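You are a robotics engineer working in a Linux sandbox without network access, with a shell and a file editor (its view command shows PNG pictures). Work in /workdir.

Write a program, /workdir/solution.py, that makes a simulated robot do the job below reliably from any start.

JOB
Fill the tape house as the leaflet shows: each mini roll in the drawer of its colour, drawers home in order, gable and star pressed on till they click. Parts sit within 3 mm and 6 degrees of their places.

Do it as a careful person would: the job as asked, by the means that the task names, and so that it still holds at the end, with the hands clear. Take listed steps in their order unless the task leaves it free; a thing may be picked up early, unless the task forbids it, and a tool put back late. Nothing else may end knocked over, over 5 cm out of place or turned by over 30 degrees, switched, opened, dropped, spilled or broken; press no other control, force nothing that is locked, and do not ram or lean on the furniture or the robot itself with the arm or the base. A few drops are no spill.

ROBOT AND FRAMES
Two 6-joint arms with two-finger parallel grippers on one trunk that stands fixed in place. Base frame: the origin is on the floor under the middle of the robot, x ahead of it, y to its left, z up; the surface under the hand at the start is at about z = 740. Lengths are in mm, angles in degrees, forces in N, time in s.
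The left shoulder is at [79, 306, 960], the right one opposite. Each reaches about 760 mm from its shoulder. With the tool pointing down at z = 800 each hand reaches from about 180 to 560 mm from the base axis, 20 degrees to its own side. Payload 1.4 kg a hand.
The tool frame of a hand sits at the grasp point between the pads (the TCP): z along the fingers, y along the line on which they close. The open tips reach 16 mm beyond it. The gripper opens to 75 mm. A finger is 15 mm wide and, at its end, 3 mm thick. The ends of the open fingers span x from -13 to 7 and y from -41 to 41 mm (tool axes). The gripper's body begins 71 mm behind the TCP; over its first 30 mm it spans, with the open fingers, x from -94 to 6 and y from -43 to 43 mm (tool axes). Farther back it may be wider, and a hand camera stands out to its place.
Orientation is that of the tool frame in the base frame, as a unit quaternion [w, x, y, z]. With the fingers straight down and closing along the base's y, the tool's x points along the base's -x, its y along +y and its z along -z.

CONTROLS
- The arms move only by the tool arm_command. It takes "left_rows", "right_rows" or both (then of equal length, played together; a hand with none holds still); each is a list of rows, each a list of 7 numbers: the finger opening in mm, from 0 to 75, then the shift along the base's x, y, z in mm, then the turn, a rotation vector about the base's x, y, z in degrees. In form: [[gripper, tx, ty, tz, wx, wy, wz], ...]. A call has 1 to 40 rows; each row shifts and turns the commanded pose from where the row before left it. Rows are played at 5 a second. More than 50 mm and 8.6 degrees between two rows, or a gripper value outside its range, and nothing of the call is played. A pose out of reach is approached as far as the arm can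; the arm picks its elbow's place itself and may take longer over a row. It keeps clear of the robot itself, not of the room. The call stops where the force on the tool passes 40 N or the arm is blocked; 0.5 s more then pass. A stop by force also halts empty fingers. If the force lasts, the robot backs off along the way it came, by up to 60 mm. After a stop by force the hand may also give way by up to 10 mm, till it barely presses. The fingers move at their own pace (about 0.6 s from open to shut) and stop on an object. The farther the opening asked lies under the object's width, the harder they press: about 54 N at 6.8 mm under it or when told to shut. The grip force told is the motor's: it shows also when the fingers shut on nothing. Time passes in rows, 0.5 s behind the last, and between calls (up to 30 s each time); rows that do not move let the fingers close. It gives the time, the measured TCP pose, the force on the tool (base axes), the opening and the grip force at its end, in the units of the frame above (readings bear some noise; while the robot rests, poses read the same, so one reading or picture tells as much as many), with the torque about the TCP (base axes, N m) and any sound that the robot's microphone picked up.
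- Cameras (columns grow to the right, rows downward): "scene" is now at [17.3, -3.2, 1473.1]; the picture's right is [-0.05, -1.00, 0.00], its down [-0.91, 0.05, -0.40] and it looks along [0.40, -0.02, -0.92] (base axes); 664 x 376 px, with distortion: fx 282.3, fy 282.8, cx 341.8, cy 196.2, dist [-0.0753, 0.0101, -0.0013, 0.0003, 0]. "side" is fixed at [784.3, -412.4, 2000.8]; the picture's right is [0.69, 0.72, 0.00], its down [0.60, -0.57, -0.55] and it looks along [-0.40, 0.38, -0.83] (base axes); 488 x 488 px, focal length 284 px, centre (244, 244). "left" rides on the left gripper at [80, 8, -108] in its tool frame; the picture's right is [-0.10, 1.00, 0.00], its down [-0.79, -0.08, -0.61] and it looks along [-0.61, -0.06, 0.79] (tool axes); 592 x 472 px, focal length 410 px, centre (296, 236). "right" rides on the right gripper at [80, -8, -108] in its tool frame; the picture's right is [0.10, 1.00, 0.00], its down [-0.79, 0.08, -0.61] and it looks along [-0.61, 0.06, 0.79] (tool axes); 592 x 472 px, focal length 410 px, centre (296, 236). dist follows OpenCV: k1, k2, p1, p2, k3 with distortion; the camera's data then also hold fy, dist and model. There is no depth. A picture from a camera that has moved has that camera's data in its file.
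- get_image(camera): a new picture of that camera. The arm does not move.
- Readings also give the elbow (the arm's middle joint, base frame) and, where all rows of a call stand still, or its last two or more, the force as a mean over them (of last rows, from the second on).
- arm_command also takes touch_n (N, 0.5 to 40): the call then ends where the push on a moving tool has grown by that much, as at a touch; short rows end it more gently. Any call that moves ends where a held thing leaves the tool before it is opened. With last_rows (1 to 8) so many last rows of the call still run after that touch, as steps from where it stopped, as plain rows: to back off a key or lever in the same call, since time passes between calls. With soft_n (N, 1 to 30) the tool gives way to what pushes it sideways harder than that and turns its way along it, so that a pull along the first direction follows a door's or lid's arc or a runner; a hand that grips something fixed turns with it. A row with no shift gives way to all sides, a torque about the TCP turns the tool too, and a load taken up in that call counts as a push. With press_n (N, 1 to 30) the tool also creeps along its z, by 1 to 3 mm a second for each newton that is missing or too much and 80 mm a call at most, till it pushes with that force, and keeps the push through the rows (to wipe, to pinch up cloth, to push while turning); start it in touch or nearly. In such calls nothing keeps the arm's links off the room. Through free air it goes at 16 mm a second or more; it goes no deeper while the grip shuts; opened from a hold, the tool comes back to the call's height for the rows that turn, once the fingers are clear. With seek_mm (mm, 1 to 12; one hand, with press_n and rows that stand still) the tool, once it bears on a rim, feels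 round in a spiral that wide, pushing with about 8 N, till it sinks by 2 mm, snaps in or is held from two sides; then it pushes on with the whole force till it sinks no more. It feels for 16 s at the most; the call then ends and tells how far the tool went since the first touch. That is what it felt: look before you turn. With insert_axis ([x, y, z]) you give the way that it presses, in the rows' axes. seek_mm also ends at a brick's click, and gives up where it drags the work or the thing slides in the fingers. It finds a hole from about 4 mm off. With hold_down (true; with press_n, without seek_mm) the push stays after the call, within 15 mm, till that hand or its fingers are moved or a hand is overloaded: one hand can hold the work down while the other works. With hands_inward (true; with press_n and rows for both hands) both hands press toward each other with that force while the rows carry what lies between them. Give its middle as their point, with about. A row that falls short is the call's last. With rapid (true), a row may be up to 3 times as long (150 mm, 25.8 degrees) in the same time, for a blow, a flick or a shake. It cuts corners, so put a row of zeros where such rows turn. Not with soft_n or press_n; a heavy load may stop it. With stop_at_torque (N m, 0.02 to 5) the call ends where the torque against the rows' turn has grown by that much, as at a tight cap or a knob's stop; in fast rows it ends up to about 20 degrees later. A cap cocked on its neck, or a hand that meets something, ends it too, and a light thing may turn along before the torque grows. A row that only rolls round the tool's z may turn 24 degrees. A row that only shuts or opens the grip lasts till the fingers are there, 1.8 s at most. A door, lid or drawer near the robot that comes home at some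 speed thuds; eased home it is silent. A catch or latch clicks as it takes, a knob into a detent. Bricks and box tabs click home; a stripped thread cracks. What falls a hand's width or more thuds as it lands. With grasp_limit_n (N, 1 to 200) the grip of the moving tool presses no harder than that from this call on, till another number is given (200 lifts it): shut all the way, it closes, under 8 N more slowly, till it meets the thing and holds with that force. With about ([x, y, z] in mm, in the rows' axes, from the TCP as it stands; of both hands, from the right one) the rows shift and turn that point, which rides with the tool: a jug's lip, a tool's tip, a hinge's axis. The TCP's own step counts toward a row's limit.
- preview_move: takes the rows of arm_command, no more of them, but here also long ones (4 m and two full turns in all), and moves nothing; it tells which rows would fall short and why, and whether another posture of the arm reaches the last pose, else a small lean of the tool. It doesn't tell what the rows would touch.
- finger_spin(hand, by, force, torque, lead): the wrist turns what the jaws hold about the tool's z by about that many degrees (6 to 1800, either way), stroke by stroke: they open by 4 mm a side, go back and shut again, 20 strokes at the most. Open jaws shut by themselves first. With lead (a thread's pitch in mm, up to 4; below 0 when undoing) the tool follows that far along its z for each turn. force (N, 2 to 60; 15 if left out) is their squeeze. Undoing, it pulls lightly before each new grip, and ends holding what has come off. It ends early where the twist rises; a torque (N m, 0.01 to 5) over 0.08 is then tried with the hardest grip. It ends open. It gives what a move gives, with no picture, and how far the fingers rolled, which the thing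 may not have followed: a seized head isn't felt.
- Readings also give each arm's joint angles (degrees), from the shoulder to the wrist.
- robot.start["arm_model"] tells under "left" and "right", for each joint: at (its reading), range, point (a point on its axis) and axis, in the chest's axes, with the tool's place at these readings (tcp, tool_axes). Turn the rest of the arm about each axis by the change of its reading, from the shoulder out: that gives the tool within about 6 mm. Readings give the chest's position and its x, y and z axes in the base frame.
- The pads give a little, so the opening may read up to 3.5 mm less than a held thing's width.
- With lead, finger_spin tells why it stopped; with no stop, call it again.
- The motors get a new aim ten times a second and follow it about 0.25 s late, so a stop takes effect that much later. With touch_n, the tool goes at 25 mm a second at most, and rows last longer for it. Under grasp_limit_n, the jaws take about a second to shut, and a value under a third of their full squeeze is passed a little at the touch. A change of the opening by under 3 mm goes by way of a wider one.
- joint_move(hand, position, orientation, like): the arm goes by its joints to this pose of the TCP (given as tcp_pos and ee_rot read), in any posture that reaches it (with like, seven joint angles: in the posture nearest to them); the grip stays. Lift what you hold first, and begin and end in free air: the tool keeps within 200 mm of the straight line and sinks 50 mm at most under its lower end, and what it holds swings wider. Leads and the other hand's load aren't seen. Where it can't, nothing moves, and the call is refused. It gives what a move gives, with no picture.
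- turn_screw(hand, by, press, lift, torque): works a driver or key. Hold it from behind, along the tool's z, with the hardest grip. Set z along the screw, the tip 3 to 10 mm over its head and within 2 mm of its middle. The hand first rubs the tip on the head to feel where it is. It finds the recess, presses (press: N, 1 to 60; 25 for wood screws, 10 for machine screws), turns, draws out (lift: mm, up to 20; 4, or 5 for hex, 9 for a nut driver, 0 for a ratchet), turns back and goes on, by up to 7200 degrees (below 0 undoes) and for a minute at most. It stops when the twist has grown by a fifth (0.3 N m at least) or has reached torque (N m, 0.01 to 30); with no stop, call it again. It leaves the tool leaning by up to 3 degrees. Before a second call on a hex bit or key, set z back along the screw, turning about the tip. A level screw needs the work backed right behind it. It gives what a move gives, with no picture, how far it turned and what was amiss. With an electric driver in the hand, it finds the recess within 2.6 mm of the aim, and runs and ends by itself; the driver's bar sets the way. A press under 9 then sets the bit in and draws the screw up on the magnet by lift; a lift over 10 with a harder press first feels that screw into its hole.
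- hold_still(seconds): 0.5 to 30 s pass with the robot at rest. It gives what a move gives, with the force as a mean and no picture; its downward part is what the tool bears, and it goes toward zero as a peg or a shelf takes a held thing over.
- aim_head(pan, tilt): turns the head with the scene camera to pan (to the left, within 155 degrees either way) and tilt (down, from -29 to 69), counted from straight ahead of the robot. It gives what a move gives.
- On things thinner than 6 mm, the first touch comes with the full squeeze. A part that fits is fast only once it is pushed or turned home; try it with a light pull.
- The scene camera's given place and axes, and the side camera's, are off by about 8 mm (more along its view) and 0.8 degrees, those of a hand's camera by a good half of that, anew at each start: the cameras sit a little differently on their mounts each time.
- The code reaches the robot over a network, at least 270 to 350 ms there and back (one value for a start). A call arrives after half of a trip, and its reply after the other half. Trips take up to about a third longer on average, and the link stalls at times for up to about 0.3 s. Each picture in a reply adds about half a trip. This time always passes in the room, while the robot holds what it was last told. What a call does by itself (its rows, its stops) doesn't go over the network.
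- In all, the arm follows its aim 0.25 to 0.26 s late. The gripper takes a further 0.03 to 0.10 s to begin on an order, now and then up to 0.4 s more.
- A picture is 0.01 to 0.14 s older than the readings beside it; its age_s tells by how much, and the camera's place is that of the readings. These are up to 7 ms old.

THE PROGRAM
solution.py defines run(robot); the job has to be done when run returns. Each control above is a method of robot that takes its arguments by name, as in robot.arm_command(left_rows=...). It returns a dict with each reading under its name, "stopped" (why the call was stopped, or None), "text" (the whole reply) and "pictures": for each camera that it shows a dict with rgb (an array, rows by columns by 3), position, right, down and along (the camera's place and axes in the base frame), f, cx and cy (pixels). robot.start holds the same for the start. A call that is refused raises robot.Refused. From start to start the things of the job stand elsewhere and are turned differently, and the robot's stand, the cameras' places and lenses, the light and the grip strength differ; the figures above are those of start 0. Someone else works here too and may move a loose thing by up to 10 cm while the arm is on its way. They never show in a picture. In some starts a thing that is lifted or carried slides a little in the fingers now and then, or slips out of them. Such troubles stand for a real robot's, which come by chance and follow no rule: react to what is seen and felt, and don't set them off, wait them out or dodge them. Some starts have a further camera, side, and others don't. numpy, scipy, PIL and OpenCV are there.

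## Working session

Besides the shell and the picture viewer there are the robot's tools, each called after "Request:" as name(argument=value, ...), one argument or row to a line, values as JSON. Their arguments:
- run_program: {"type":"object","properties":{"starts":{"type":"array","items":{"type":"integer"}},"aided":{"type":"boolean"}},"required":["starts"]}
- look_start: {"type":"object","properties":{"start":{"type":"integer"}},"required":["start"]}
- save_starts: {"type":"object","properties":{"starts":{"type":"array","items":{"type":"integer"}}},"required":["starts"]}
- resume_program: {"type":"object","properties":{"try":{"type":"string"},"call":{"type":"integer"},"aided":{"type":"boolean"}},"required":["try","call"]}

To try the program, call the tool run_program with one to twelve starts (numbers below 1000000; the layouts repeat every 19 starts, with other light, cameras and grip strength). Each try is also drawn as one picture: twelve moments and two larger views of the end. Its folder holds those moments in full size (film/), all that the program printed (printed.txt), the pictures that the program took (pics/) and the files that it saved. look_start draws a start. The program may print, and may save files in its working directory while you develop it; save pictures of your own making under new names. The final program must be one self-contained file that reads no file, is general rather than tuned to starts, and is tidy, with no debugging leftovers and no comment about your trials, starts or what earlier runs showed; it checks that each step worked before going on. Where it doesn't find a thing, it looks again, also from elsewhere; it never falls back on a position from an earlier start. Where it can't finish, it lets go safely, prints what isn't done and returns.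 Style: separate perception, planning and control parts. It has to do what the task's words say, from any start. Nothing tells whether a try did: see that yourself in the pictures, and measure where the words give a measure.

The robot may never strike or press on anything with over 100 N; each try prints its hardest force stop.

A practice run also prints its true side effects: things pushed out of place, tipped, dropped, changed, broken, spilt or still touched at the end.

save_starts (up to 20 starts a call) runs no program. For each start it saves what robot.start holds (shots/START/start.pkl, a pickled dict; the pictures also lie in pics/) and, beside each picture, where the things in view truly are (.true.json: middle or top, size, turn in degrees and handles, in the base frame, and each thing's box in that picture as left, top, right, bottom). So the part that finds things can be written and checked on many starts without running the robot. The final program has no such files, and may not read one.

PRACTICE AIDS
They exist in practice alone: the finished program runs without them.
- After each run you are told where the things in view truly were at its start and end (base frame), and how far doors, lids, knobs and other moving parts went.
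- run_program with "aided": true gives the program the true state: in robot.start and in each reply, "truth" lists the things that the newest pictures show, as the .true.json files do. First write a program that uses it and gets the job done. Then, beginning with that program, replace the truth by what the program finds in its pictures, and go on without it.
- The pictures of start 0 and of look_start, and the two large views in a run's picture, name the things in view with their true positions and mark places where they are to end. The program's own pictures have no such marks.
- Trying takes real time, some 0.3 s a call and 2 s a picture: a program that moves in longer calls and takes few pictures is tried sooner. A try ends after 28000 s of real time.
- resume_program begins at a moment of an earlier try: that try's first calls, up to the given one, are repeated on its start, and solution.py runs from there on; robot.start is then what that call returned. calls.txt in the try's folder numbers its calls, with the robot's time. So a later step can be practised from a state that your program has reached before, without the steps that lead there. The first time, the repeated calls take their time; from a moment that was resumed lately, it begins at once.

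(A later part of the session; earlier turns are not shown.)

```bash
cd /workdir; sed -i 's/inLARGE/in LARGE/' dev/d1.py; (python3 dev/d1.py runs/004_start{0,3,4} > /tmp/o1 &  python3 dev/d1.py runs/004_start{6,7} runs/003_start2 > /tmp/o2; wait); cat /tmp/o1 /tmp/o2
```

```text
runs/004_start0 20 cpu 22.2
drawer 8 red:3,-6,-1 whi:5,-6,-1 gre:3,-6,-0 yel:6,-5,-0 blu:4,-5,-1 ora:8,-4,0 pur:9,-6,-0 pin:3,-5,-1
roll 8 red:7,-6,0 whi:1,-5,-0 gre:6,-5,-0 yel:6,-6,0 blu:6,-7,-0 ora:9,-5,-0 pur:2,-4,-0 pin:ok
house 416,-161,-83 s12; block 628,-325,-13 s7; holder 665,196,0 s9; leaflet 727,-93,-3 s5; | true house 410,-156,-82
{1: array([ 17., 485.,  -0.]), -1: array([   9., -689.,   -1.])}
runs/004_start3 20 cpu 12.8
drawer 8 red:-4,4,1 whi:-10,3,0 gre:-6,3,1 yel:-8,4,0 blu:-4,3,1 ora:-8,5,0 pur:-9,2,1 pin:-6,4,-0
roll 8 red:-9,3,0 whi:-5,2,0 gre:-8,4,0 yel:-- blu:-8,4,0 ora:-9,3,-0 pur:-4,4,-0 pin:ok
house 434,-24,91 s13; block 582,-194,27 s9; holder 616,295,4 s7; leaflet 726,-94,-1 s3; | true house 440,-28,90
{1: array([ 13., 542.,   2.]), -1: array([  16., -629.,   -0.])}
runs/004_start4 20 cpu 13.7
drawer 8 red:7,3,0 whi:-1,5,0 gre:6,6,1 yel:1,6,1 blu:7,5,0 ora:3,5,1 pur:1,5,0 pin:4,6,1
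roll 10 red:1,4,0 whi:5,8,0 gre:-0,6,0 yel:2,4,0 blu:5,5,0 ora:0,4,-0 pur:7,7,-0 pin:ok
house 624,-59,-180 s12; block 650,-277,-1 s6; holder 658,273,-1 s7; leaflet 717,-40,1 s2; | true house 621,-65,180
{1: array([ 16., 542.,   1.]), -1: array([  14., -629.,   -0.])}
runs/004_start6 20 cpu 20.3
drawer 8 red:5,-2,0 whi:3,-2,0 gre:3,-2,0 yel:2,-4,-1 blu:6,-2,1 ora:2,-2,-0 pur:3,-3,-0 pin:3,-3,-0
roll 8 red:2,-2,-0 whi:3,-2,0 gre:2,-1,-0 yel:3,-2,-0 blu:3,-3,-0 ora:3,-3,-0 pur:3,-2,-0 pin:ok
block 607,-51,5 s10; house 479,81,117 s11; holder 741,422,-23 s3; leaflet 765,50,2 s5; | true house 475,83,117
{1: array([ 14., 689.,   1.]), -1: array([  10., -482.,   -1.])}
runs/004_start7 20 cpu 14.8
drawer 8 red:-1,8,-0 whi:-1,6,-1 gre:-1,4,-0 yel:-0,6,1 blu:-2,5,0 ora:-1,6,-0 pur:-1,7,-0 pin:-1,5,-0
roll 8 red:0,6,-0 whi:-2,5,-0 gre:-0,6,0 yel:1,6,-0 blu:-1,4,0 ora:-1,7,-0 pur:-2,4,0 pin:ok
house 490,-152,6 s12; block 523,-323,-4 s8; holder 665,119,1 s5; | true house 492,-157,6
{1: array([ 14., 440.,  -0.]), -1: array([   8., -728.,   -1.])}
runs/003_start2 13 cpu 8.6
drawer 5 red:-- whi:5,2,-1 gre:4,0,-1 yel:7,1,-0 blu:-- ora:6,1,-1 pur:8,2,-0 pin:--
roll 7 red:6,2,0 whi:4,0,-0 gre:8,3,-0 yel:7,3,-0 blu:5,0,-0 ora:5,2,-0 pur:-- pin:ok
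house 456,-90,-0 s2; leaflet 718,-64,0 s5; holder 488,-83,180 s4; block 639,-294,27 s1; | true house 451,-89,0
{}
```

```bash
cd /workdir/dev; python3 - <<'E'
p='src/40_vision.py';s=open(p).read()
s=s.replace("        self.support = self.evidence = 0.0\n        self.distance","        self.support = self.evidence = self.balance = 0.0\n        self.distance")
s=s.replace('''        self.support, self.evidence = self.weights.mean(), self.weights.sum()
''','''        self.support, self.evidence = self.weights.mean(), self.weights.sum()
        possible = rates[:, :2].T @ rates[:, :2] + 0.1 * np.eye(2)
        self.balance = np.linalg.eigvals(np.linalg.solve(possible, self.information[:2, :2])).real.min()
''').replace('''from a guess with a 6 x 6 spread."""''','''from a guess with a 6 x 6 spread.

    Support is the share of its edges that were found; balance is the same for its worst direction.
    """''')
a=s.index("def find_rim");b=s.index("SIGHT = 600.0")
s=s[:a]+'''class LeafletFinder(Finder):
    """The leaflet's lower edge tells its heading, and its bright sides tell its place along that edge."""

    def candidates(self, picture, camera, hidden):
        places = [twin for place in super().candidates(picture, camera, hidden) for twin in self.twins(place)
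                  if abs(yaw_of(twin)) < 40 and twin[0, 3] > 550]
        if not places:
            return []
        places = np.concatenate([place @ shift(y=np.arange(-240.0, 240.0, 3.0)) for place in places])
        sides = self.shape.points[(self.shape.points[:, 2] > 0) & (self.shape.points[:, 2] < 200)]
        inner, outer = (carry(inverse(camera) @ places, sides * (1, scale, 1)) for scale in (0.98, 1.02))
        scores = picture.contrast(picture.tone[..., 0], inner, outer, hidden)
        return [places[scores.argmax()]] if scores.max() > 4 else []


def find_rim(picture, camera, hidden, side):
    """The table's wooden rim on the left (+1) or right (-1): how plain it is, its y at x = 0, and its slope."""
    offsets, slants = (values[:, None] for values in grid(np.arange(380.0, 950.0, 3.0), np.arange(-0.16, 0.17, 0.02)))
    x = np.arange(200.0, 850.0, 16.0)
    line = np.stack(np.broadcast_arrays(x, side * offsets + slants * (x - 500), TABLE), axis=-1)
    table, rim = (carry(inverse(camera), line + (0, side * beside, 0)) for beside in (-7.0, 6.0))
    scores = picture.contrast(picture.tone[..., 2], table, rim, hidden)
    inner = np.flatnonzero(scores >= min(scores.max(), max(4.0, 0.7 * scores.max())))
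    inner = inner[offsets[inner, 0] < offsets[inner, 0].min() + 20]
    best = inner[scores[inner].argmax()]
    return scores[best], side * offsets[best, 0] - 500 * slants[best, 0], slants[best, 0]


'''+s[b:]
s=s.replace("LEAFLET: Finder(LEAFLET, 0.0, 180, 6.0, 3.0, 0.14, 2)","LEAFLET: LeafletFinder(LEAFLET, 0.0, 180, 5.0, 3.0, 0.14, 4)")
s=s.replace('''    def silhouettes(self''','''    def contrast(self, channel, high, low, hidden):
        """For each row of point pairs, how plainly a channel is higher at the one than at the other."""
        values, clear = [], True
        for points in (high, low):
            pixels = self.pixels(points).astype(np.float32)
            values.append(cv2.remap(channel, pixels, None, cv2.INTER_LINEAR))
            clear &= (cv2.remap(1 - hidden, pixels, None, cv2.INTER_NEAREST) > 0) & (points[..., 2] > 50)
        return (clear * (((values[0] - values[1]) / 0.25).clip(0, 1) - 0.4)).sum(axis=1)

    def silhouettes(self''')
open(p,'w').write(s)
p='src/50_world.py';s=open(p).read()
s=s.replace('''            if shape is LEAFLET and (abs(yaw_of(twin)) > 40 or twin[0, 3] < 550):
                continue
''','').replace("[:1 if shape in TINTS else 2]","[:2 if shape in (HOUSE, FULL_HOLDER) else 1]").replace('''        if not tries:
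            return None
''','')
s=s.replace("        if sighting.support < LEAST_SUPPORT[shape] or sighting.share < 0.5:\n","        least = LEAST_SUPPORT[shape]\n        if sighting.support < least or sighting.balance < 0.7 * least or sighting.share < (0.25 if shape is LEAFLET else 0.5):\n")
s=s.replace("if sighting.support < (least - 0.05 if plain else least):","if sighting.support < (least - 0.05 if plain else least) or plain and sighting.balance < 0.4 * least:")
open(p,'w').write(s)
E
cd ..; (python3 dev/d1.py runs/004_start{0,3,4} > /tmp/o1 &  python3 dev/d1.py runs/004_start{6,7} runs/003_start2 > /tmp/o2; wait); cat /tmp/o1 /tmp/o2 | grep -v '^{' | cut -c1-150
```

```text
runs/004_start0 20 cpu 13.6
drawer 8 red:2,-6,-1 whi:4,-6,-1 gre:-1,-3,-0 yel:6,-5,-0 blu:3,-5,-1 ora:8,-5,0 pur:8,-6,-0 pin:1,-4,-0
roll 9 red:6,-7,0 whi:1,-6,-0 gre:5,-6,-0 yel:6,-6,0 blu:3,-7,-0 ora:8,-5,-0 pur:2,-4,-0 pin:ok
house 416,-161,-83 s12; block 628,-325,167 s6; holder 665,196,0 s9; leaflet 729,-77,-3 s8; | true house 410,-156,-82
runs/004_start3 20 cpu 12.8
drawer 8 red:-5,8,1 whi:-13,7,0 gre:-6,6,1 yel:-9,7,1 blu:-4,7,1 ora:-9,8,0 pur:-11,5,1 pin:-7,7,-0
roll 8 red:-11,7,0 whi:-5,6,0 gre:-10,7,0 yel:-- blu:-9,8,0 ora:-11,7,-0 pur:-5,8,-0 pin:ok
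house 433,-21,91 s13; block 582,-193,28 s8; holder 614,299,4 s6; leaflet 726,-93,-0 s5; | true house 440,-28,90
runs/004_start4 20 cpu 13.1
drawer 8 red:7,4,0 whi:-1,5,0 gre:6,7,1 yel:1,6,1 blu:8,7,0 ora:3,5,1 pur:2,6,0 pin:6,4,1
roll 10 red:1,4,0 whi:7,5,0 gre:-0,6,0 yel:3,5,0 blu:5,6,0 ora:0,4,-0 pur:8,8,-0 pin:ok
house 625,-59,-180 s13; block 651,-276,-2 s6; holder 658,274,-1 s7; leaflet 715,-44,1 s1; | true house 621,-65,180
runs/004_start6 20 cpu 14.3
drawer 8 red:4,-4,0 whi:3,-3,0 gre:3,-3,0 yel:2,-6,-1 blu:5,-4,1 ora:2,-4,-0 pur:2,-4,-0 pin:3,-4,-0
roll 8 red:2,-3,-0 whi:2,-3,0 gre:2,-3,-0 yel:2,-3,-0 blu:3,-4,-0 ora:2,-5,-0 pur:3,-3,-0 pin:ok
block 607,-52,5 s11; house 478,80,117 s11; holder 741,420,-23 s3; leaflet 764,50,2 s4; | true house 475,83,117
runs/004_start7 20 cpu 13.3
drawer 8 red:-1,7,-0 whi:-1,6,-1 gre:-1,4,-0 yel:-1,6,1 blu:-2,5,0 ora:-1,6,-0 pur:-1,6,-0 pin:-1,4,-0
roll 8 red:-0,5,-0 whi:-2,5,-0 gre:-1,6,0 yel:1,6,-0 blu:-2,4,0 ora:-1,7,-0 pur:-2,4,0 pin:ok
house 490,-152,6 s12; block 522,-323,-4 s7; leaflet 733,-144,2 s3; holder 664,119,1 s5; | true house 492,-157,6
runs/003_start2 13 cpu 8.1
drawer 5 red:-- whi:11,10,-0 gre:-14,15,1 yel:10,11,0 blu:-- ora:12,8,-0 pur:12,11,0 pin:--
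roll 7 red:11,9,0 whi:-11,15,-0 gre:11,11,-0 yel:12,10,-0 blu:13,10,-0 ora:11,9,-0 pur:-- pin:ok
house 464,-82,0 s2; leaflet 724,-54,1 s5; holder 661,212,0 s2; block 620,-277,29 s1; | true house 451,-89,0
```

```bash
cd /workdir/dev; cat > e6.py <<'E'
def dump(world, name):
    nm={DRAWER:'drawer',ROLL:'roll',HOUSE:'house',GABLE:'gable',STAR:'star',HOLDER:'holder',BLOCK:'block',LEAFLET:'leaflet'}
    pickle.dump(([(nm[t.shape],t.pose,t.seen,t.tint,t.knob_votes) for t in world.things],[a.faults for a in world.arms],world.rims),open(name,'wb'))
def friction(W,arm,rng):
    D=[];G=pose([rng.uniform(400,470),arm.chain.side*rng.uniform(0,80),905])@pointing(0,35)
    def go(tag,T,speed):
        q0,a0=arm.joints,arm.aim;arm.straight(T,speed=speed);D.append((tag,q0,a0,arm.solve(T),arm.aim,arm.joints,to_step(inverse(pose(T[:3,3]))@arm.pose@inverse(pose((0,0,0),T[:3,:3])))))
    arm.travel(shift(-30)@G)
    for sp in(20,50,100):
        for k in range(3):
            go('back',shift(-25,*rng.normal(size=2)*1.5)@G,80);go('run%d'%sp,G,sp)
    for k in range(8): go('fix',shift(*rng.normal(size=3)*1.2)@G,20)
    go('back',shift(-25)@G,80)
    for k in range(8): go('step',shift(-25+4*k+4)@G,20)
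    pickle.dump(D,open('fric.pkl','wb'))
def main(robot):
    W=World();L,R=[Arm(robot,h,W) for h in('left','right')]
    survey(W);note('survey',robot.n,len(missing_shapes(W)));dump(W,'world.pkl')
    rng=np.random.default_rng(int(abs(W.things[0].pose[0,3])))
    for lf in W.of(LEAFLET):
        L.park();T=pose([lf.pose[0,3]-260,lf.pose[1,3]-30,960])@pointing(8,40)
        try: R.travel(T,grip=75);R.look();note('leaflet')
        except Trouble as e: note(e)
    arm,other=(L,R) if rng.random()<.5 else (R,L)
    other.park();friction(W,arm,rng)
    house=W.of(HOUSE)[0];house.name='house'
    for arm,other in((L,R),(R,L)):
      for flip in(0,180):
        for dy in(0,30,-30):
          seat=shift(28,dy,84)@pointing(90+flip,0);G=house.pose@seat
          if Space(W,arm,75,ignore=[house]).room(np.array([G,shift(z=50)@G])).min()<8: continue
          sp=Space(W,arm,56,ignore=[house],load=[(HOUSE,inverse(seat))])
          for k in range(100):
            a=rng.uniform(0,6.3);P=shift(80*np.cos(a),80*np.sin(a))@house.pose@turn('z',rng.choice([-45,45]))
            if sp.room(np.array([shift(z=3)@P@seat,shift(z=45)@P@seat]),False).min()>8: break
          else: continue
          other.park();arm.travel(shift(z=50)@G,grip=75);arm.look();arm.straight(house.pose@seat);arm.look()
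          note('err',to_step(inverse(house.pose@seat)@arm.pose));r=arm.set_grip(0);note(r['text'])
          house.put(arm,inverse(arm.pose)@house.pose,floating(2,2));f0=arm.force
          arm.straight(shift(z=45)@arm.pose);arm.look();note('lift',arm.force,to_step(house.pose),house.sighting and house.sighting.support)
          arm.straight(shift(z=45)@P@inverse(house.place));arm.look()
          r=arm.straight(shift(z=-12)@P@inverse(house.place),touch_n=6);note(r['text'],to_step(house.pose));arm.look()
          arm.set_grip(75);house.put_on_table(house.pose,sliding(3,3));arm.straight(shift(z=50)@arm.pose);arm.look();note(to_step(house.pose),to_step(P))
          return
E
sh mk.sh e6.py
```

```text
(no output)
```

Request:
run_program(
  starts=[2,6,13],
)

```text
start 2: the program ran to its end; ended at 142 s after 89 calls; force stops 0; side effects: none; picture: runs/008_start2/film.png
truly, at the start (base frame, mm): plywood house middle [493.0, -89.0, 787.0], turned -90.0 degrees; little drawer middle [753.0, -357.0, 753.0], turned 167.0 degrees; mini roll middle [352.0, 157.0, 747.0], turned 130.0 degrees; little drawer middle [513.0, 98.0, 753.0], turned 73.0 degrees; mini roll middle [556.0, -425.0, 747.0], turned 24.0 degrees; little drawer middle [539.0, -305.0, 753.0], turned -44.0 degrees; mini roll middle [458.0, 399.0, 747.0], turned -55.0 degrees; little drawer middle [752.0, 283.0, 753.0], turned -164.0 degrees; mini roll middle [463.0, 288.0, 747.0], turned -58.0 degrees; little drawer middle [334.0, -389.0, 753.0], turned -37.0 degrees; mini roll middle [591.0, -82.0, 747.0], turned -48.0 degrees; little drawer middle [349.0, 19.0, 753.0], turned 64.0 degrees; mini roll middle [393.0, 92.0, 747.0], turned 29.0 degrees; little drawer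 middle [545.0, 323.0, 753.0], turned -34.0 degrees; mini roll middle [306.0, -158.0, 747.0], turned 19.0 degrees; little drawer middle [603.0, -558.0, 753.0], turned -18.0 degrees
truly, at the end (base frame, mm): plywood house middle [493.0, -89.0, 787.0], turned -90.0 degrees; little drawer middle [753.0, -357.0, 753.0], turned 167.0 degrees; mini roll middle [352.0, 157.0, 747.0], turned 130.0 degrees; little drawer middle [513.0, 98.0, 753.0], turned 73.0 degrees; mini roll middle [556.0, -425.0, 747.0], turned 24.0 degrees; little drawer middle [539.0, -305.0, 753.0], turned -44.0 degrees; mini roll middle [458.0, 399.0, 747.0], turned -55.0 degrees; little drawer middle [752.0, 283.0, 753.0], turned -164.0 degrees; mini roll middle [463.0, 288.0, 747.0], turned -58.0 degrees; little drawer middle [334.0, -389.0, 753.0], turned -37.0 degrees; mini roll middle [591.0, -82.0, 747.0], turned -48.0 degrees; little drawer middle [349.0, 19.0, 753.0], turned 64.0 degrees; mini roll middle [393.0, 92.0, 747.0], turned 29.0 degrees; little drawer middle [545.0, 323.0, 753.0], turned -34.0 degrees; mini roll middle [306.0, -158.0, 747.0], turned 19.0 degrees; little drawer middle [603.0, -558.0, 753.0], turned -18.0 degrees
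calls 89 t 142.2 cpu 19

start 6: the program ran to its end; ended at 139 s after 82 calls; force stops 0; side effects: none; picture: runs/008_start6/film.png
truly, at the start (base frame, mm): plywood house middle [456.0, 120.0, 787.0], turned 27.0 degrees; little drawer middle [591.0, -156.0, 753.0], turned -101.0 degrees; mini roll middle [459.0, 560.0, 747.0], turned 23.0 degrees; little drawer middle [703.0, 85.0, 753.0], turned -7.0 degrees; mini roll middle [409.0, -38.0, 747.0], turned 99.0 degrees; little drawer middle [507.0, -57.0, 753.0], turned -106.0 degrees; mini roll middle [582.0, 613.0, 747.0], turned -87.0 degrees; little drawer middle [434.0, 425.0, 753.0], turned -102.0 degrees; mini roll middle [624.0, 112.0, 747.0], turned 6.0 degrees; little drawer middle [691.0, -267.0, 753.0], turned 142.0 degrees; mini roll middle [345.0, -107.0, 747.0], turned -68.0 degrees; little drawer middle [593.0, 281.0, 753.0], turned 89.0 degrees; mini roll middle [466.0, 349.0, 747.0], turned 36.0 degrees; little drawer middle [323.0, 270.0, 753.0], turned -165.0 degrees; mini roll middle [402.0, -231.0, 747.0], turned -27.0 degrees; little drawer middle [320.0, -274.0, 753.0], turned 34.0 degrees
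truly, at the end (base frame, mm): plywood house middle [442.0, 59.0, 787.0], turned -17.0 degrees; little drawer middle [591.0, -156.0, 753.0], turned -101.0 degrees; mini roll middle [459.0, 560.0, 747.0], turned 23.0 degrees; little drawer middle [703.0, 85.0, 753.0], turned -7.0 degrees; mini roll middle [409.0, -38.0, 747.0], turned 99.0 degrees; little drawer middle [507.0, -57.0, 753.0], turned -106.0 degrees; mini roll middle [582.0, 613.0, 747.0], turned -87.0 degrees; little drawer middle [434.0, 425.0, 753.0], turned -102.0 degrees; mini roll middle [624.0, 112.0, 747.0], turned 6.0 degrees; little drawer middle [691.0, -267.0, 753.0], turned 142.0 degrees; mini roll middle [345.0, -107.0, 747.0], turned -68.0 degrees; little drawer middle [593.0, 281.0, 753.0], turned 89.0 degrees; mini roll middle [466.0, 349.0, 747.0], turned 36.0 degrees; little drawer middle [323.0, 270.0, 753.0], turned -165.0 degrees; mini roll middle [402.0, -231.0, 747.0], turned -27.0 degrees; little drawer middle [320.0, -274.0, 753.0], turned 34.0 degrees
calls 82 t 137.8 cpu 14

start 13: the program ran to its end; ended at 158 s after 92 calls; force stops 0; side effects: none; picture: runs/008_start13/film.png
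truly, at the start (base frame, mm): plywood house middle [558.0, 30.0, 787.0], turned 94.0 degrees; little drawer middle [451.0, 110.0, 753.0], turned -146.0 degrees; mini roll middle [480.0, 193.0, 747.0], turned 93.0 degrees; little drawer middle [773.0, 327.0, 753.0], turned -105.0 degrees; mini roll middle [463.0, -171.0, 747.0], turned -48.0 degrees; little drawer middle [662.0, -376.0, 753.0], turned -57.0 degrees; mini roll middle [691.0, 503.0, 747.0], turned -166.0 degrees; little drawer middle [508.0, 356.0, 753.0], turned -7.0 degrees; mini roll middle [363.0, 285.0, 747.0], turned 17.0 degrees; little drawer middle [387.0, -295.0, 753.0], turned 174.0 degrees; mini roll middle [407.0, 213.0, 747.0], turned 119.0 degrees; little drawer middle [389.0, 409.0, 753.0], turned -88.0 degrees; mini roll middle [533.0, -253.0, 747.0], turned -98.0 degrees; little drawer middle [370.0, -460.0, 753.0], turned -9.0 degrees; gable middle [612.0, 361.0, 786.0], turned -88.0 degrees; star middle [663.0, -103.0, 782.0], turned -63.0 degrees
truly, at the end (base frame, mm): plywood house middle [558.0, 30.0, 787.0], turned 94.0 degrees; little drawer middle [451.0, 110.0, 753.0], turned -146.0 degrees; mini roll middle [480.0, 193.0, 747.0], turned 93.0 degrees; little drawer middle [773.0, 327.0, 753.0], turned -105.0 degrees; mini roll middle [463.0, -171.0, 747.0], turned -48.0 degrees; little drawer middle [662.0, -376.0, 753.0], turned -57.0 degrees; mini roll middle [691.0, 503.0, 747.0], turned -166.0 degrees; little drawer middle [508.0, 356.0, 753.0], turned -7.0 degrees; mini roll middle [363.0, 285.0, 747.0], turned 17.0 degrees; little drawer middle [387.0, -295.0, 753.0], turned 174.0 degrees; mini roll middle [407.0, 213.0, 747.0], turned 119.0 degrees; little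 drawer middle [389.0, 409.0, 753.0], turned -88.0 degrees; little drawer middle [370.0, -460.0, 753.0], turned -9.0 degrees; mini roll middle [432.0, -104.0, 747.0], turned -141.0 degrees; gable middle [612.0, 361.0, 786.0], turned -88.0 degrees; star middle [663.0, -103.0, 782.0], turned -63.0 degrees
calls 92 t 158.1 cpu 20
```

```bash
cd /workdir; cat runs/008_start{2,13}/notes.txt; grep -v "^right\|^chest\|elbow\|ee_rot\|joint" runs/008_start6/notes.txt; cat > dev/d8.py <<'E'
exec(open('/workdir/dev/lib.py').read())
np.set_printoptions(precision=2)
for run in sys.argv[1:]:
    D=pickle.load(open(run+'/fric.pkl','rb'));print(run,D[1][3])
    for tag,q0,a0,qd,a,q,e in D:
        if tag!='back': print('%-6s'%tag,'want',qd-q0,'err',q-qd,'mm',e[:3])
E
python3 dev/d8.py runs/008_start{2,6}
```

```text
[52 84] survey 52 1
[52 92] survey 52 1
[55 97] leaflet
[28 49] survey 28 0
[31 55] leaflet
[72 122] err [ 1.8  1.9  2.4 -0.2  0.6  0.3]
[73 125] t: 125.0
left_tcp_pos: [461.5, 107.9, 819.4]
left_ft_force: [3.5, -1.3, 2.4]
left_mean force: [2.26, -0.11, 2.37]
left_wrist_torque: [0.08, -0.06, 0.08]
left_gripper_width: 55.9
left_grip_force: 50.5
[75 127] lift [-0.1  0.1 -7.9] [481.6  92.1 765.8   2.6  -1.4 116.8] 0.7686645556331414
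[78 134] t: 133.8
left_tcp_pos: [433.7, 46.1, 840.6]
left_ft_force: [1.3, 0.4, -3.6]
left_wrist_torque: [-0.04, 0.11, 0.0]
left_gripper_width: 55.9
left_grip_force: 50.0
stopped in row 1 (left hand): the force on the tool changed by as much as was asked; the commanded pose now lies on the row's line, as far along as the tool got [434.5  18.  759.8   0.4   0.2  72.2]
[82 138] [434.5  18.8 740.    0.    0.   72.5] [431.2  19.7 740.    0.    0.   72.1]
runs/008_start2 [ 38.58  23.67  96.96  31.49 111.48  32.75]
run20  want [-2.31  3.65 -4.86  0.29 -0.62 -1.95] err [ 0.01  0.04  0.37 -0.08 -0.47 -0.35] mm [-2.57 -0.59 -2.27]
run20  want [-2.44  3.94 -5.71  0.93 -0.91 -2.66] err [-0.18  0.2  -0.06  0.32 -0.18  0.15] mm [-0.92  0.55 -1.49]
run20  want [-2.47  3.98 -5.22  0.5  -1.04 -2.55] err [-0.19  0.18 -0.17  0.42 -0.27  0.15] mm [-0.83  0.24 -0.9 ]
run50  want [-2.5   3.78 -5.42  0.91 -1.23 -2.35] err [-0.1   0.    0.37 -0.16 -0.17 -0.06] mm [-1.33  0.36 -1.67]
run50  want [-1.95  4.7  -5.83  0.79 -0.85 -2.04] err [-0.13  0.12  0.16  0.02 -0.2  -0.05] mm [-1.03  0.28 -1.68]
run50  want [-2.68  3.96 -5.83  1.21 -1.44 -2.35] err [-0.13 -0.15  0.61 -0.33 -0.36 -0.15] mm [-1.87  0.4  -1.74]
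run100 want [-2.61  3.61 -4.96  0.26 -0.93 -2.44] err [ 0.01  0.23  0.33  0.3   0.03 -0.05] mm [-2.91  1.32 -3.67]
run100 want [-2.55  3.8  -5.43  0.89 -1.21 -2.45] err [-0.01  0.35 -0.16  0.3   0.03  0.05] mm [-0.96 -0.24 -1.9 ]
run100 want [-2.48  3.79 -5.43  0.99 -1.24 -2.35] err [-0.11  0.25 -0.08  0.28 -0.07 -0.15] mm [-0.85  0.46 -1.58]
fix    want [-0.02 -0.24  0.39 -0.64  0.01  0.02] err [-0.03 -0.05  0.55 -0.43  0.07  0.08] mm [-1.33  0.16 -2.29]
fix    want [-0.01  0.29 -0.69  0.3  -0.09 -0.12] err [-0.24 -0.16  0.46  0.1  -0.48 -0.49] mm [-2.22  1.7  -1.51]
fix    want [ 0.25 -0.28 -1.07  0.94  0.49  0.5 ] err [ 0.06  0.06  0.18  0.03  0.   -0.09] mm [-0.65  1.27 -1.89]
fix    want [ 0.05 -0.17  0.72 -0.78  0.05  0.2 ] err [ 0.12 -0.25  0.55 -0.44  0.12  0.4 ] mm [-0.54  0.62 -0.76]
fix    want [-0.3   0.98 -1.3   0.4  -0.2  -0.57] err [-0.05  0.03  0.2   0.34 -0.17 -0.04] mm [-2.45  0.7  -1.64]
fix    want [ 0.34 -0.64  0.51 -0.35  0.3   0.31] err [ 0.03  0.12  0.12  0.03 -0.    0.29] mm [-0.29  0.92 -1.83]
fix    want [-0.06  0.33 -0.33 -0.28 -0.01 -0.32] err [ 0.1   0.12 -0.17 -0.1  -0.3  -0.19] mm [ 0.58 -0.86  0.22]
fix    want [-0.07 -0.83  0.4   0.59  0.31  0.22] err [ 0.03 -0.17  0.48  0.08  0.1   0.18] mm [-1.54  2.09 -1.64]
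step   want [-0.46  0.54 -0.58  0.09 -0.09 -0.35] err [-0.09  0.21 -0.21  0.5  -0.29 -0.25] mm [-1.4   0.01 -0.94]
step   want [-0.3   0.38 -0.59 -0.43  0.11 -0.13] err [-0.09  0.15  0.07 -0.35  0.29 -0.38] mm [ 0.69 -0.01 -0.71]
step   want [-0.3   0.44 -0.89  0.44 -0.47  0.01] err [ 0.12  0.33 -0.04  0.06  0.06  0.09] mm [-1.21 -1.07 -2.03]
step   want [-0.49  0.26 -0.79  0.04 -0.24 -0.46] err [-0.07  0.11  0.21  0.04 -0.19 -0.24] mm [-1.57  0.29 -1.9 ]
step   want [-0.31  0.49 -1.05  0.06  0.01 -0.12] err [-0.15  0.16  0.06  0.27 -0.39 -0.19] mm [-1.64  0.39 -1.85]
step   want [-0.22  0.45 -0.92 -0.15  0.22 -0.16] err [ 0.04 -0.02  0.14 -0.05  0.48 -0.24] mm [-0.66  0.46 -0.21]
step   want [-0.4   0.63 -1.02  0.18 -0.65 -0.11] err [ 0.01  0.04  0.11  0.23 -0.06 -0.3 ] mm [-1.83  0.2  -1.02]
step   want [-0.37  0.58 -1.   -0.09 -0.11 -0.04] err [-0.12  0.22 -0.21 -0.22 -0.2  -0.36] mm [ 0.9  -1.23 -0.12]
runs/008_start6 [ 42.02  26.14  93.13  35.23 110.35  38.26]
run20  want [-1.95  3.62 -5.79  1.21 -0.45 -1.94] err [-0.1   0.43 -0.37  0.35 -0.26  0.05] mm [-0.46 -0.82 -1.62]
run20  want [-2.74  3.4  -4.56  0.31 -1.23 -2.55] err [ 0.05  0.38 -0.44  0.56  0.05  0.24] mm [-0.99 -0.95 -0.9 ]
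run20  want [-2.66  3.24 -4.73  0.36 -1.15 -2.45] err [-0.12  0.54 -0.73  0.68 -0.26 -0.06] mm [-0.06 -0.94 -0.83]
run50  want [-2.77  3.2  -4.55  0.36 -1.34 -2.75] err [-0.11  0.31 -0.2   0.38 -0.36  0.04] mm [-1.23 -0.42 -1.72]
run50  want [-2.63  3.14 -5.16  0.83 -1.07 -2.44] err [-0.17  0.12  0.14 -0.03 -0.43 -0.16] mm [-0.95 -0.12 -1.61]
run50  want [-2.32  3.86 -5.9   1.19 -0.87 -2.13] err [-0.21  0.49 -0.34  0.25 -0.56 -0.15] mm [-0.34 -0.8  -2.33]
run100 want [-2.3   3.52 -5.06  0.44 -0.83 -2.15] err [-0.11  0.12  0.25  0.48 -0.26 -0.06] mm [-2.86  1.57 -2.84]
run100 want [-2.54  3.43 -4.56  0.24 -1.16 -2.44] err [-0.16  0.16 -0.02  0.29 -0.34 -0.06] mm [-1.24  0.27 -1.41]
run100 want [-2.85  3.03 -5.05  0.65 -1.25 -2.65] err [-0.2   0.17  0.1   0.09 -0.36 -0.16] mm [-0.92  0.49 -1.9 ]
fix    want [ 0.4   0.02 -1.01  0.7   0.45  0.35] err [ 0.14  0.09  0.17 -0.03  0.17  0.15] mm [-0.41  0.7  -1.33]
fix    want [-0.65 -0.04  0.13 -0.52 -0.39 -0.65] err [-0.08  0.05 -0.02  0.12 -0.43 -0.15] mm [-1.23 -0.93 -0.31]
fix    want [ 0.12 -0.21  0.41 -0.34  0.45  0.19] err [ 0.24 -0.05  0.33 -0.09  0.17  0.21] mm [-1.24  0.36 -1.48]
fix    want [-0.08 -0.47  0.54 -0.19 -0.1  -0.05] err [ 0.08  0.33 -0.29  0.11 -0.51 -0.05] mm [ 0.03 -1.14 -1.52]
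fix    want [ 0.24  0.08 -0.56  0.45  0.65  0.36] err [ 0.05  0.19 -0.35  0.45 -0.15  0.04] mm [-0.06  0.18 -0.  ]
fix    want [-0.05 -0.72  1.15 -0.71  0.15 -0.03] err [ 0.18  0.19  0.05  0.23  0.14 -0.27] mm [-1.    1.07 -2.16]
fix    want [-0.36  0.03 -0.73  0.16 -0.22  0.09] err [-0.05  0.21 -0.25  0.33 -0.48  0.01] mm [-1.32 -1.37 -0.69]
fix    want [ 0.15  0.16  0.27 -0.68  0.52  0.09] err [ 0.21  0.31  0.07 -0.17 -0.    0.2 ] mm [-0.39 -0.74 -2.23]
step   want [-0.56  0.54 -0.64 -0.06 -0.06 -0.46] err [-0.16  0.18 -0.23 -0.07 -0.54 -0.14] mm [ 0.04 -1.71 -0.11]
step   want [-0.24  0.39 -0.56  0.13  0.37 -0.25] err [-0.02  0.07  0.2  -0.08  0.12 -0.05] mm [-1.01 -0.   -1.28]
step   want [-0.37  0.5  -1.    0.15 -0.29 -0.33] err [-0.17  0.13  0.14  0.32 -0.39 -0.17] mm [-1.94  1.   -2.18]
step   want [-0.22  0.45 -0.96 -0.23  0.22 -0.21] err [-0.15  0.38 -0.26 -0.1  -0.04 -0.08] mm [ 0.8  -0.92 -1.21]
step   want [-0.23  0.2  -0.58  0.2  -0.13 -0.29] err [ 0.03  0.29 -0.18  0.34 -0.17 -0.01] mm [-1.52 -0.87 -1.54]
step   want [-0.41  0.3  -0.67 -0.23  0.   -0.35] err [-0.07  0.43 -0.45 -0.01 -0.48 -0.15] mm [ 0.25 -2.52 -0.87]
step   want [-0.3   0.17 -0.42  0.14  0.31 -0.21] err [-0.07  0.3  -0.1   0.26  0.08 -0.19] mm [-0.88  0.2  -1.84]
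step   want [-0.3   0.31 -0.78 -0.12 -0.24 -0.17] err [-0.06  0.35 -0.17 -0.32 -0.27 -0.34] mm [ 0.46 -1.89 -1.33]
```

```bash
cd /workdir; cat > dev/d9.py <<'E'
import pickle,sys,numpy as np
np.set_printoptions(precision=2,suppress=True,linewidth=200)
for run in sys.argv[1:]:
    T,F,rims=pickle.load(open(run+'/world.pkl','rb'));print(run)
    for k in('drawer','roll'): print(*['%.0f,%.0f s%d (%.2f %.2f)'%(*P[:2,3],s,*t) for n,P,s,t,_ in T if n==k],sep=' | ')
    print(*['%s %.0f,%.0f,%.0f s%d'%(n,*P[:2,3],np.degrees(np.arctan2(P[1,0],P[0,0])),s) for n,P,s,t,_ in T if n not in('drawer','roll')],sep=' | ')
E
python3 dev/d9.py runs/008_start{2,13}; cat > dev/d10.py <<'E'
# friction regression from logs
exec(open('/workdir/dev/lib.py').read());exec(open('/workdir/dev/replay.py').read())
np.set_printoptions(precision=2)
for run in sys.argv[1:]:
    E=entries(run)
    for h in('left','right'):
        ch=Chain(1 if h=='left' else -1,(0,0,960));rd=lambda r:ch.sharpen(np.delete(r[h+'_joint angles'],2),r[h+'_tcp_pos'])
        q=rd(E[0][2]);T=ch.tool(q);A=[];y=[];js=[]
        for n,kw,r in E[1:]:
            if h+'_rows' not in kw: continue
            if r['stopped']: break
            Q=[ch.solve(T)]
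            for row in kw[h+'_rows']: T=pose(T[:3,3]+row[1:4],from_step([0,0,0,*row[4:]])[:3,:3]@T[:3,:3]);Q.append(ch.solve(T))
            q1=rd(r);fr=ch.frames(q1);Ji=np.linalg.inv(step_map(pose(-fr[-1][:3,3]))@ch.twists(fr));ld=np.abs(ch.loads(q1))
            for j in range(6):
                s=np.sign(Q[-1][j]-Q[-2][j])
                if abs(q1[j]-q[j])>.8 and s==np.sign(q1[j]-q[j]) and len(Q)>2 and s==np.sign(Q[-2][j]-Q[-3][j]):
                    a=np.zeros(20);a[:6]=Ji[j];a[6+j]=s
                    if j==1: a[12]=s*(ld[1]-7);a[14]=ld[1]-7
                    if j==2: a[13]=s*(ld[2]-6)
                    A.append(a);y.append(Q[-1][j]-q1[j]);js.append(j)
            q=q1
        A=np.array(A)[:,:15];y=np.array(y);js=np.array(js);x=np.linalg.solve(A.T@A+.003*np.eye(15),A.T@y);r=y-A@x
        if len(y)>60: print(run[5:],h,len(y),'off',x[:6],'drag',x[6:],'res',np.array([r[js==j].std() for j in range(6)]))
E
python3 dev/d10.py runs/008* runs/007_start1
```

```text
runs/008_start2
506,82 s14 (0.05 0.08) | 326,-390 s4 (-0.28 -0.47) | 595,-556 s6 (0.53 -0.10) | 341,7 s8 (0.72 0.70) | 553,310 s10 (0.35 -0.57) | 757,254 s8 (0.26 1.06) | 739,-366 s8 (0.93 0.09) | 531,-305 s8 (-0.46 0.61)
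467,272 s5 (0.08 0.63) | 352,143 s10 (0.68 0.08) | 545,-429 s8 (0.06 0.08) | 293,-163 s2 (0.26 -0.34) | 577,-86 s4 (-0.29 -0.39) | 392,77 s6 (0.17 0.52) | 464,383 s4 (-0.44 0.60) | 649,-442 s5 (0.46 -0.08)
house 438,-93,0 s9 | holder 652,180,-1 s12 | gable 652,180,-1 s11 | block 622,-297,28 s8 | star 622,-297,28 s7
runs/008_start13
407,436 s3 (0.33 -0.56) | 521,390 s8 (0.25 1.08) | 407,-274 s6 (-0.24 -0.50) | 396,-427 s3 (0.49 -0.13) | 370,64 s7 (0.67 0.68) | 470,132 s9 (0.96 0.10) | 791,358 s4 (0.06 0.09) | 689,-342 s8 (-0.40 0.60)
377,311 s3 (0.04 0.50) | 495,221 s8 (0.71 0.10) | 422,240 s4 (0.17 0.48) | 554,-224 s9 (0.31 -0.49) | 483,-143 s6 (0.04 0.06) | 641,-187 s10 (-0.29 -0.44) | 452,-77 s7 (0.14 -0.05) | 701,534 s3 (-0.41 0.58)
block 681,-73,28 s11 | star 681,-73,28 s0 | leaflet 622,112,2 s1 | house 617,63,-175 s19 | holder 624,390,3 s7 | gable 624,390,3 s5
008_start13 left 159 off [ 0.64  0.24  0.52  0.01 -0.17  0.02] drag [ 0.29  0.69  0.91  0.39  0.39  0.36  0.    0.47 -0.05] res [0.12 0.17 0.2  0.16 0.2  0.16]
008_start13 right 77 off [ 0.77 -0.07  0.93  0.04 -0.3  -0.09] drag [ 0.24  0.54 -0.56  0.25  0.4   0.35  0.11 -0.97 -0.03] res [0.19 0.17 0.31 0.23 0.11 0.18]
008_start2 left 179 off [ 0.83 -0.26  0.63  0.03 -0.12  0.03] drag [ 0.28  0.65  0.34  0.27  0.43  0.42  0.05 -0.36 -0.01] res [0.09 0.16 0.25 0.18 0.15 0.14]
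008_start6 left 169 off [ 1.    0.73  0.35  0.   -0.15  0.12] drag [ 0.23  0.9   0.29  0.43  0.37  0.47 -0.05 -0.48 -0.1 ] res [0.08 0.31 0.24 0.43 0.15 0.12]
007_start1 left 78 off [ 1.19  0.21  0.55  0.   -0.18  0.06] drag [ 0.39  0.72 -0.08  0.43  0.41  0.54  0.02 -0.68 -0.  ] res [0.23 0.25 0.38 0.24 0.1  0.21]
007_start1 right 89 off [ 0.13  0.23  0.17  0.13  0.   -0.03] drag [ 0.24  0.99  0.61  0.39  0.38  0.39 -0.02  0.33 -0.15] res [0.07 0.32 0.36 0.26 0.11 0.17]
```

```bash
cd /workdir; ls dev dev/src; wc -l dev/src/*; ls runs
```

```text
dev:
a1.py
a10.py
a2.py
a3.py
a4.py
a5.py
a6.py
a7.py
a8.py
a9.py
b1.py
b2.py
ba1.pkl
ba2.pkl
ba3_-1.5.pkl
ba3_-1.pkl
ba3_-2.5.pkl
c1.py
c2.pkl
c2.py
c3.py
c4.py
c5.py
c6.pkl
c6.py
c7.py
cams.pkl
d1.py
d10.py
d2.pkl
d2.py
d3.py
d4.py
d5.py
d6.pkl
d6.py
d7.py
d8.py
d9.py
e1.py
e2.py
e3.py
e4.py
e5.py
e6.py
grid.py
kin0.py
lay.py
lib.py
lib0.py
mk.sh
mkx.sh
mont.py
old
rec.py
replay.py
shp0.py
src
t1.py
trk0.py
x_base.py

dev/src:
00_head.py
10_geometry.py
20_shapes.py
30_kinematics.py
40_vision.py
45_estimate.py
50_world.py
60_routes.py
70_control.py
80_survey.py
   13 dev/src/00_head.py
  226 dev/src/10_geometry.py
  102 dev/src/20_shapes.py
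  177 dev/src/30_kinematics.py
  308 dev/src/40_vision.py
  107 dev/src/45_estimate.py
  275 dev/src/50_world.py
  158 dev/src/60_routes.py
  102 dev/src/70_control.py
   43 dev/src/80_survey.py
 1511 total
002_start2
003_start2
004_start0
004_start1
004_start3
004_start4
004_start6
004_start7
005_start10
005_start2
005_start3
006_start10
006_start13
007_start1
007_start6
008_start13
008_start2
008_start6
```

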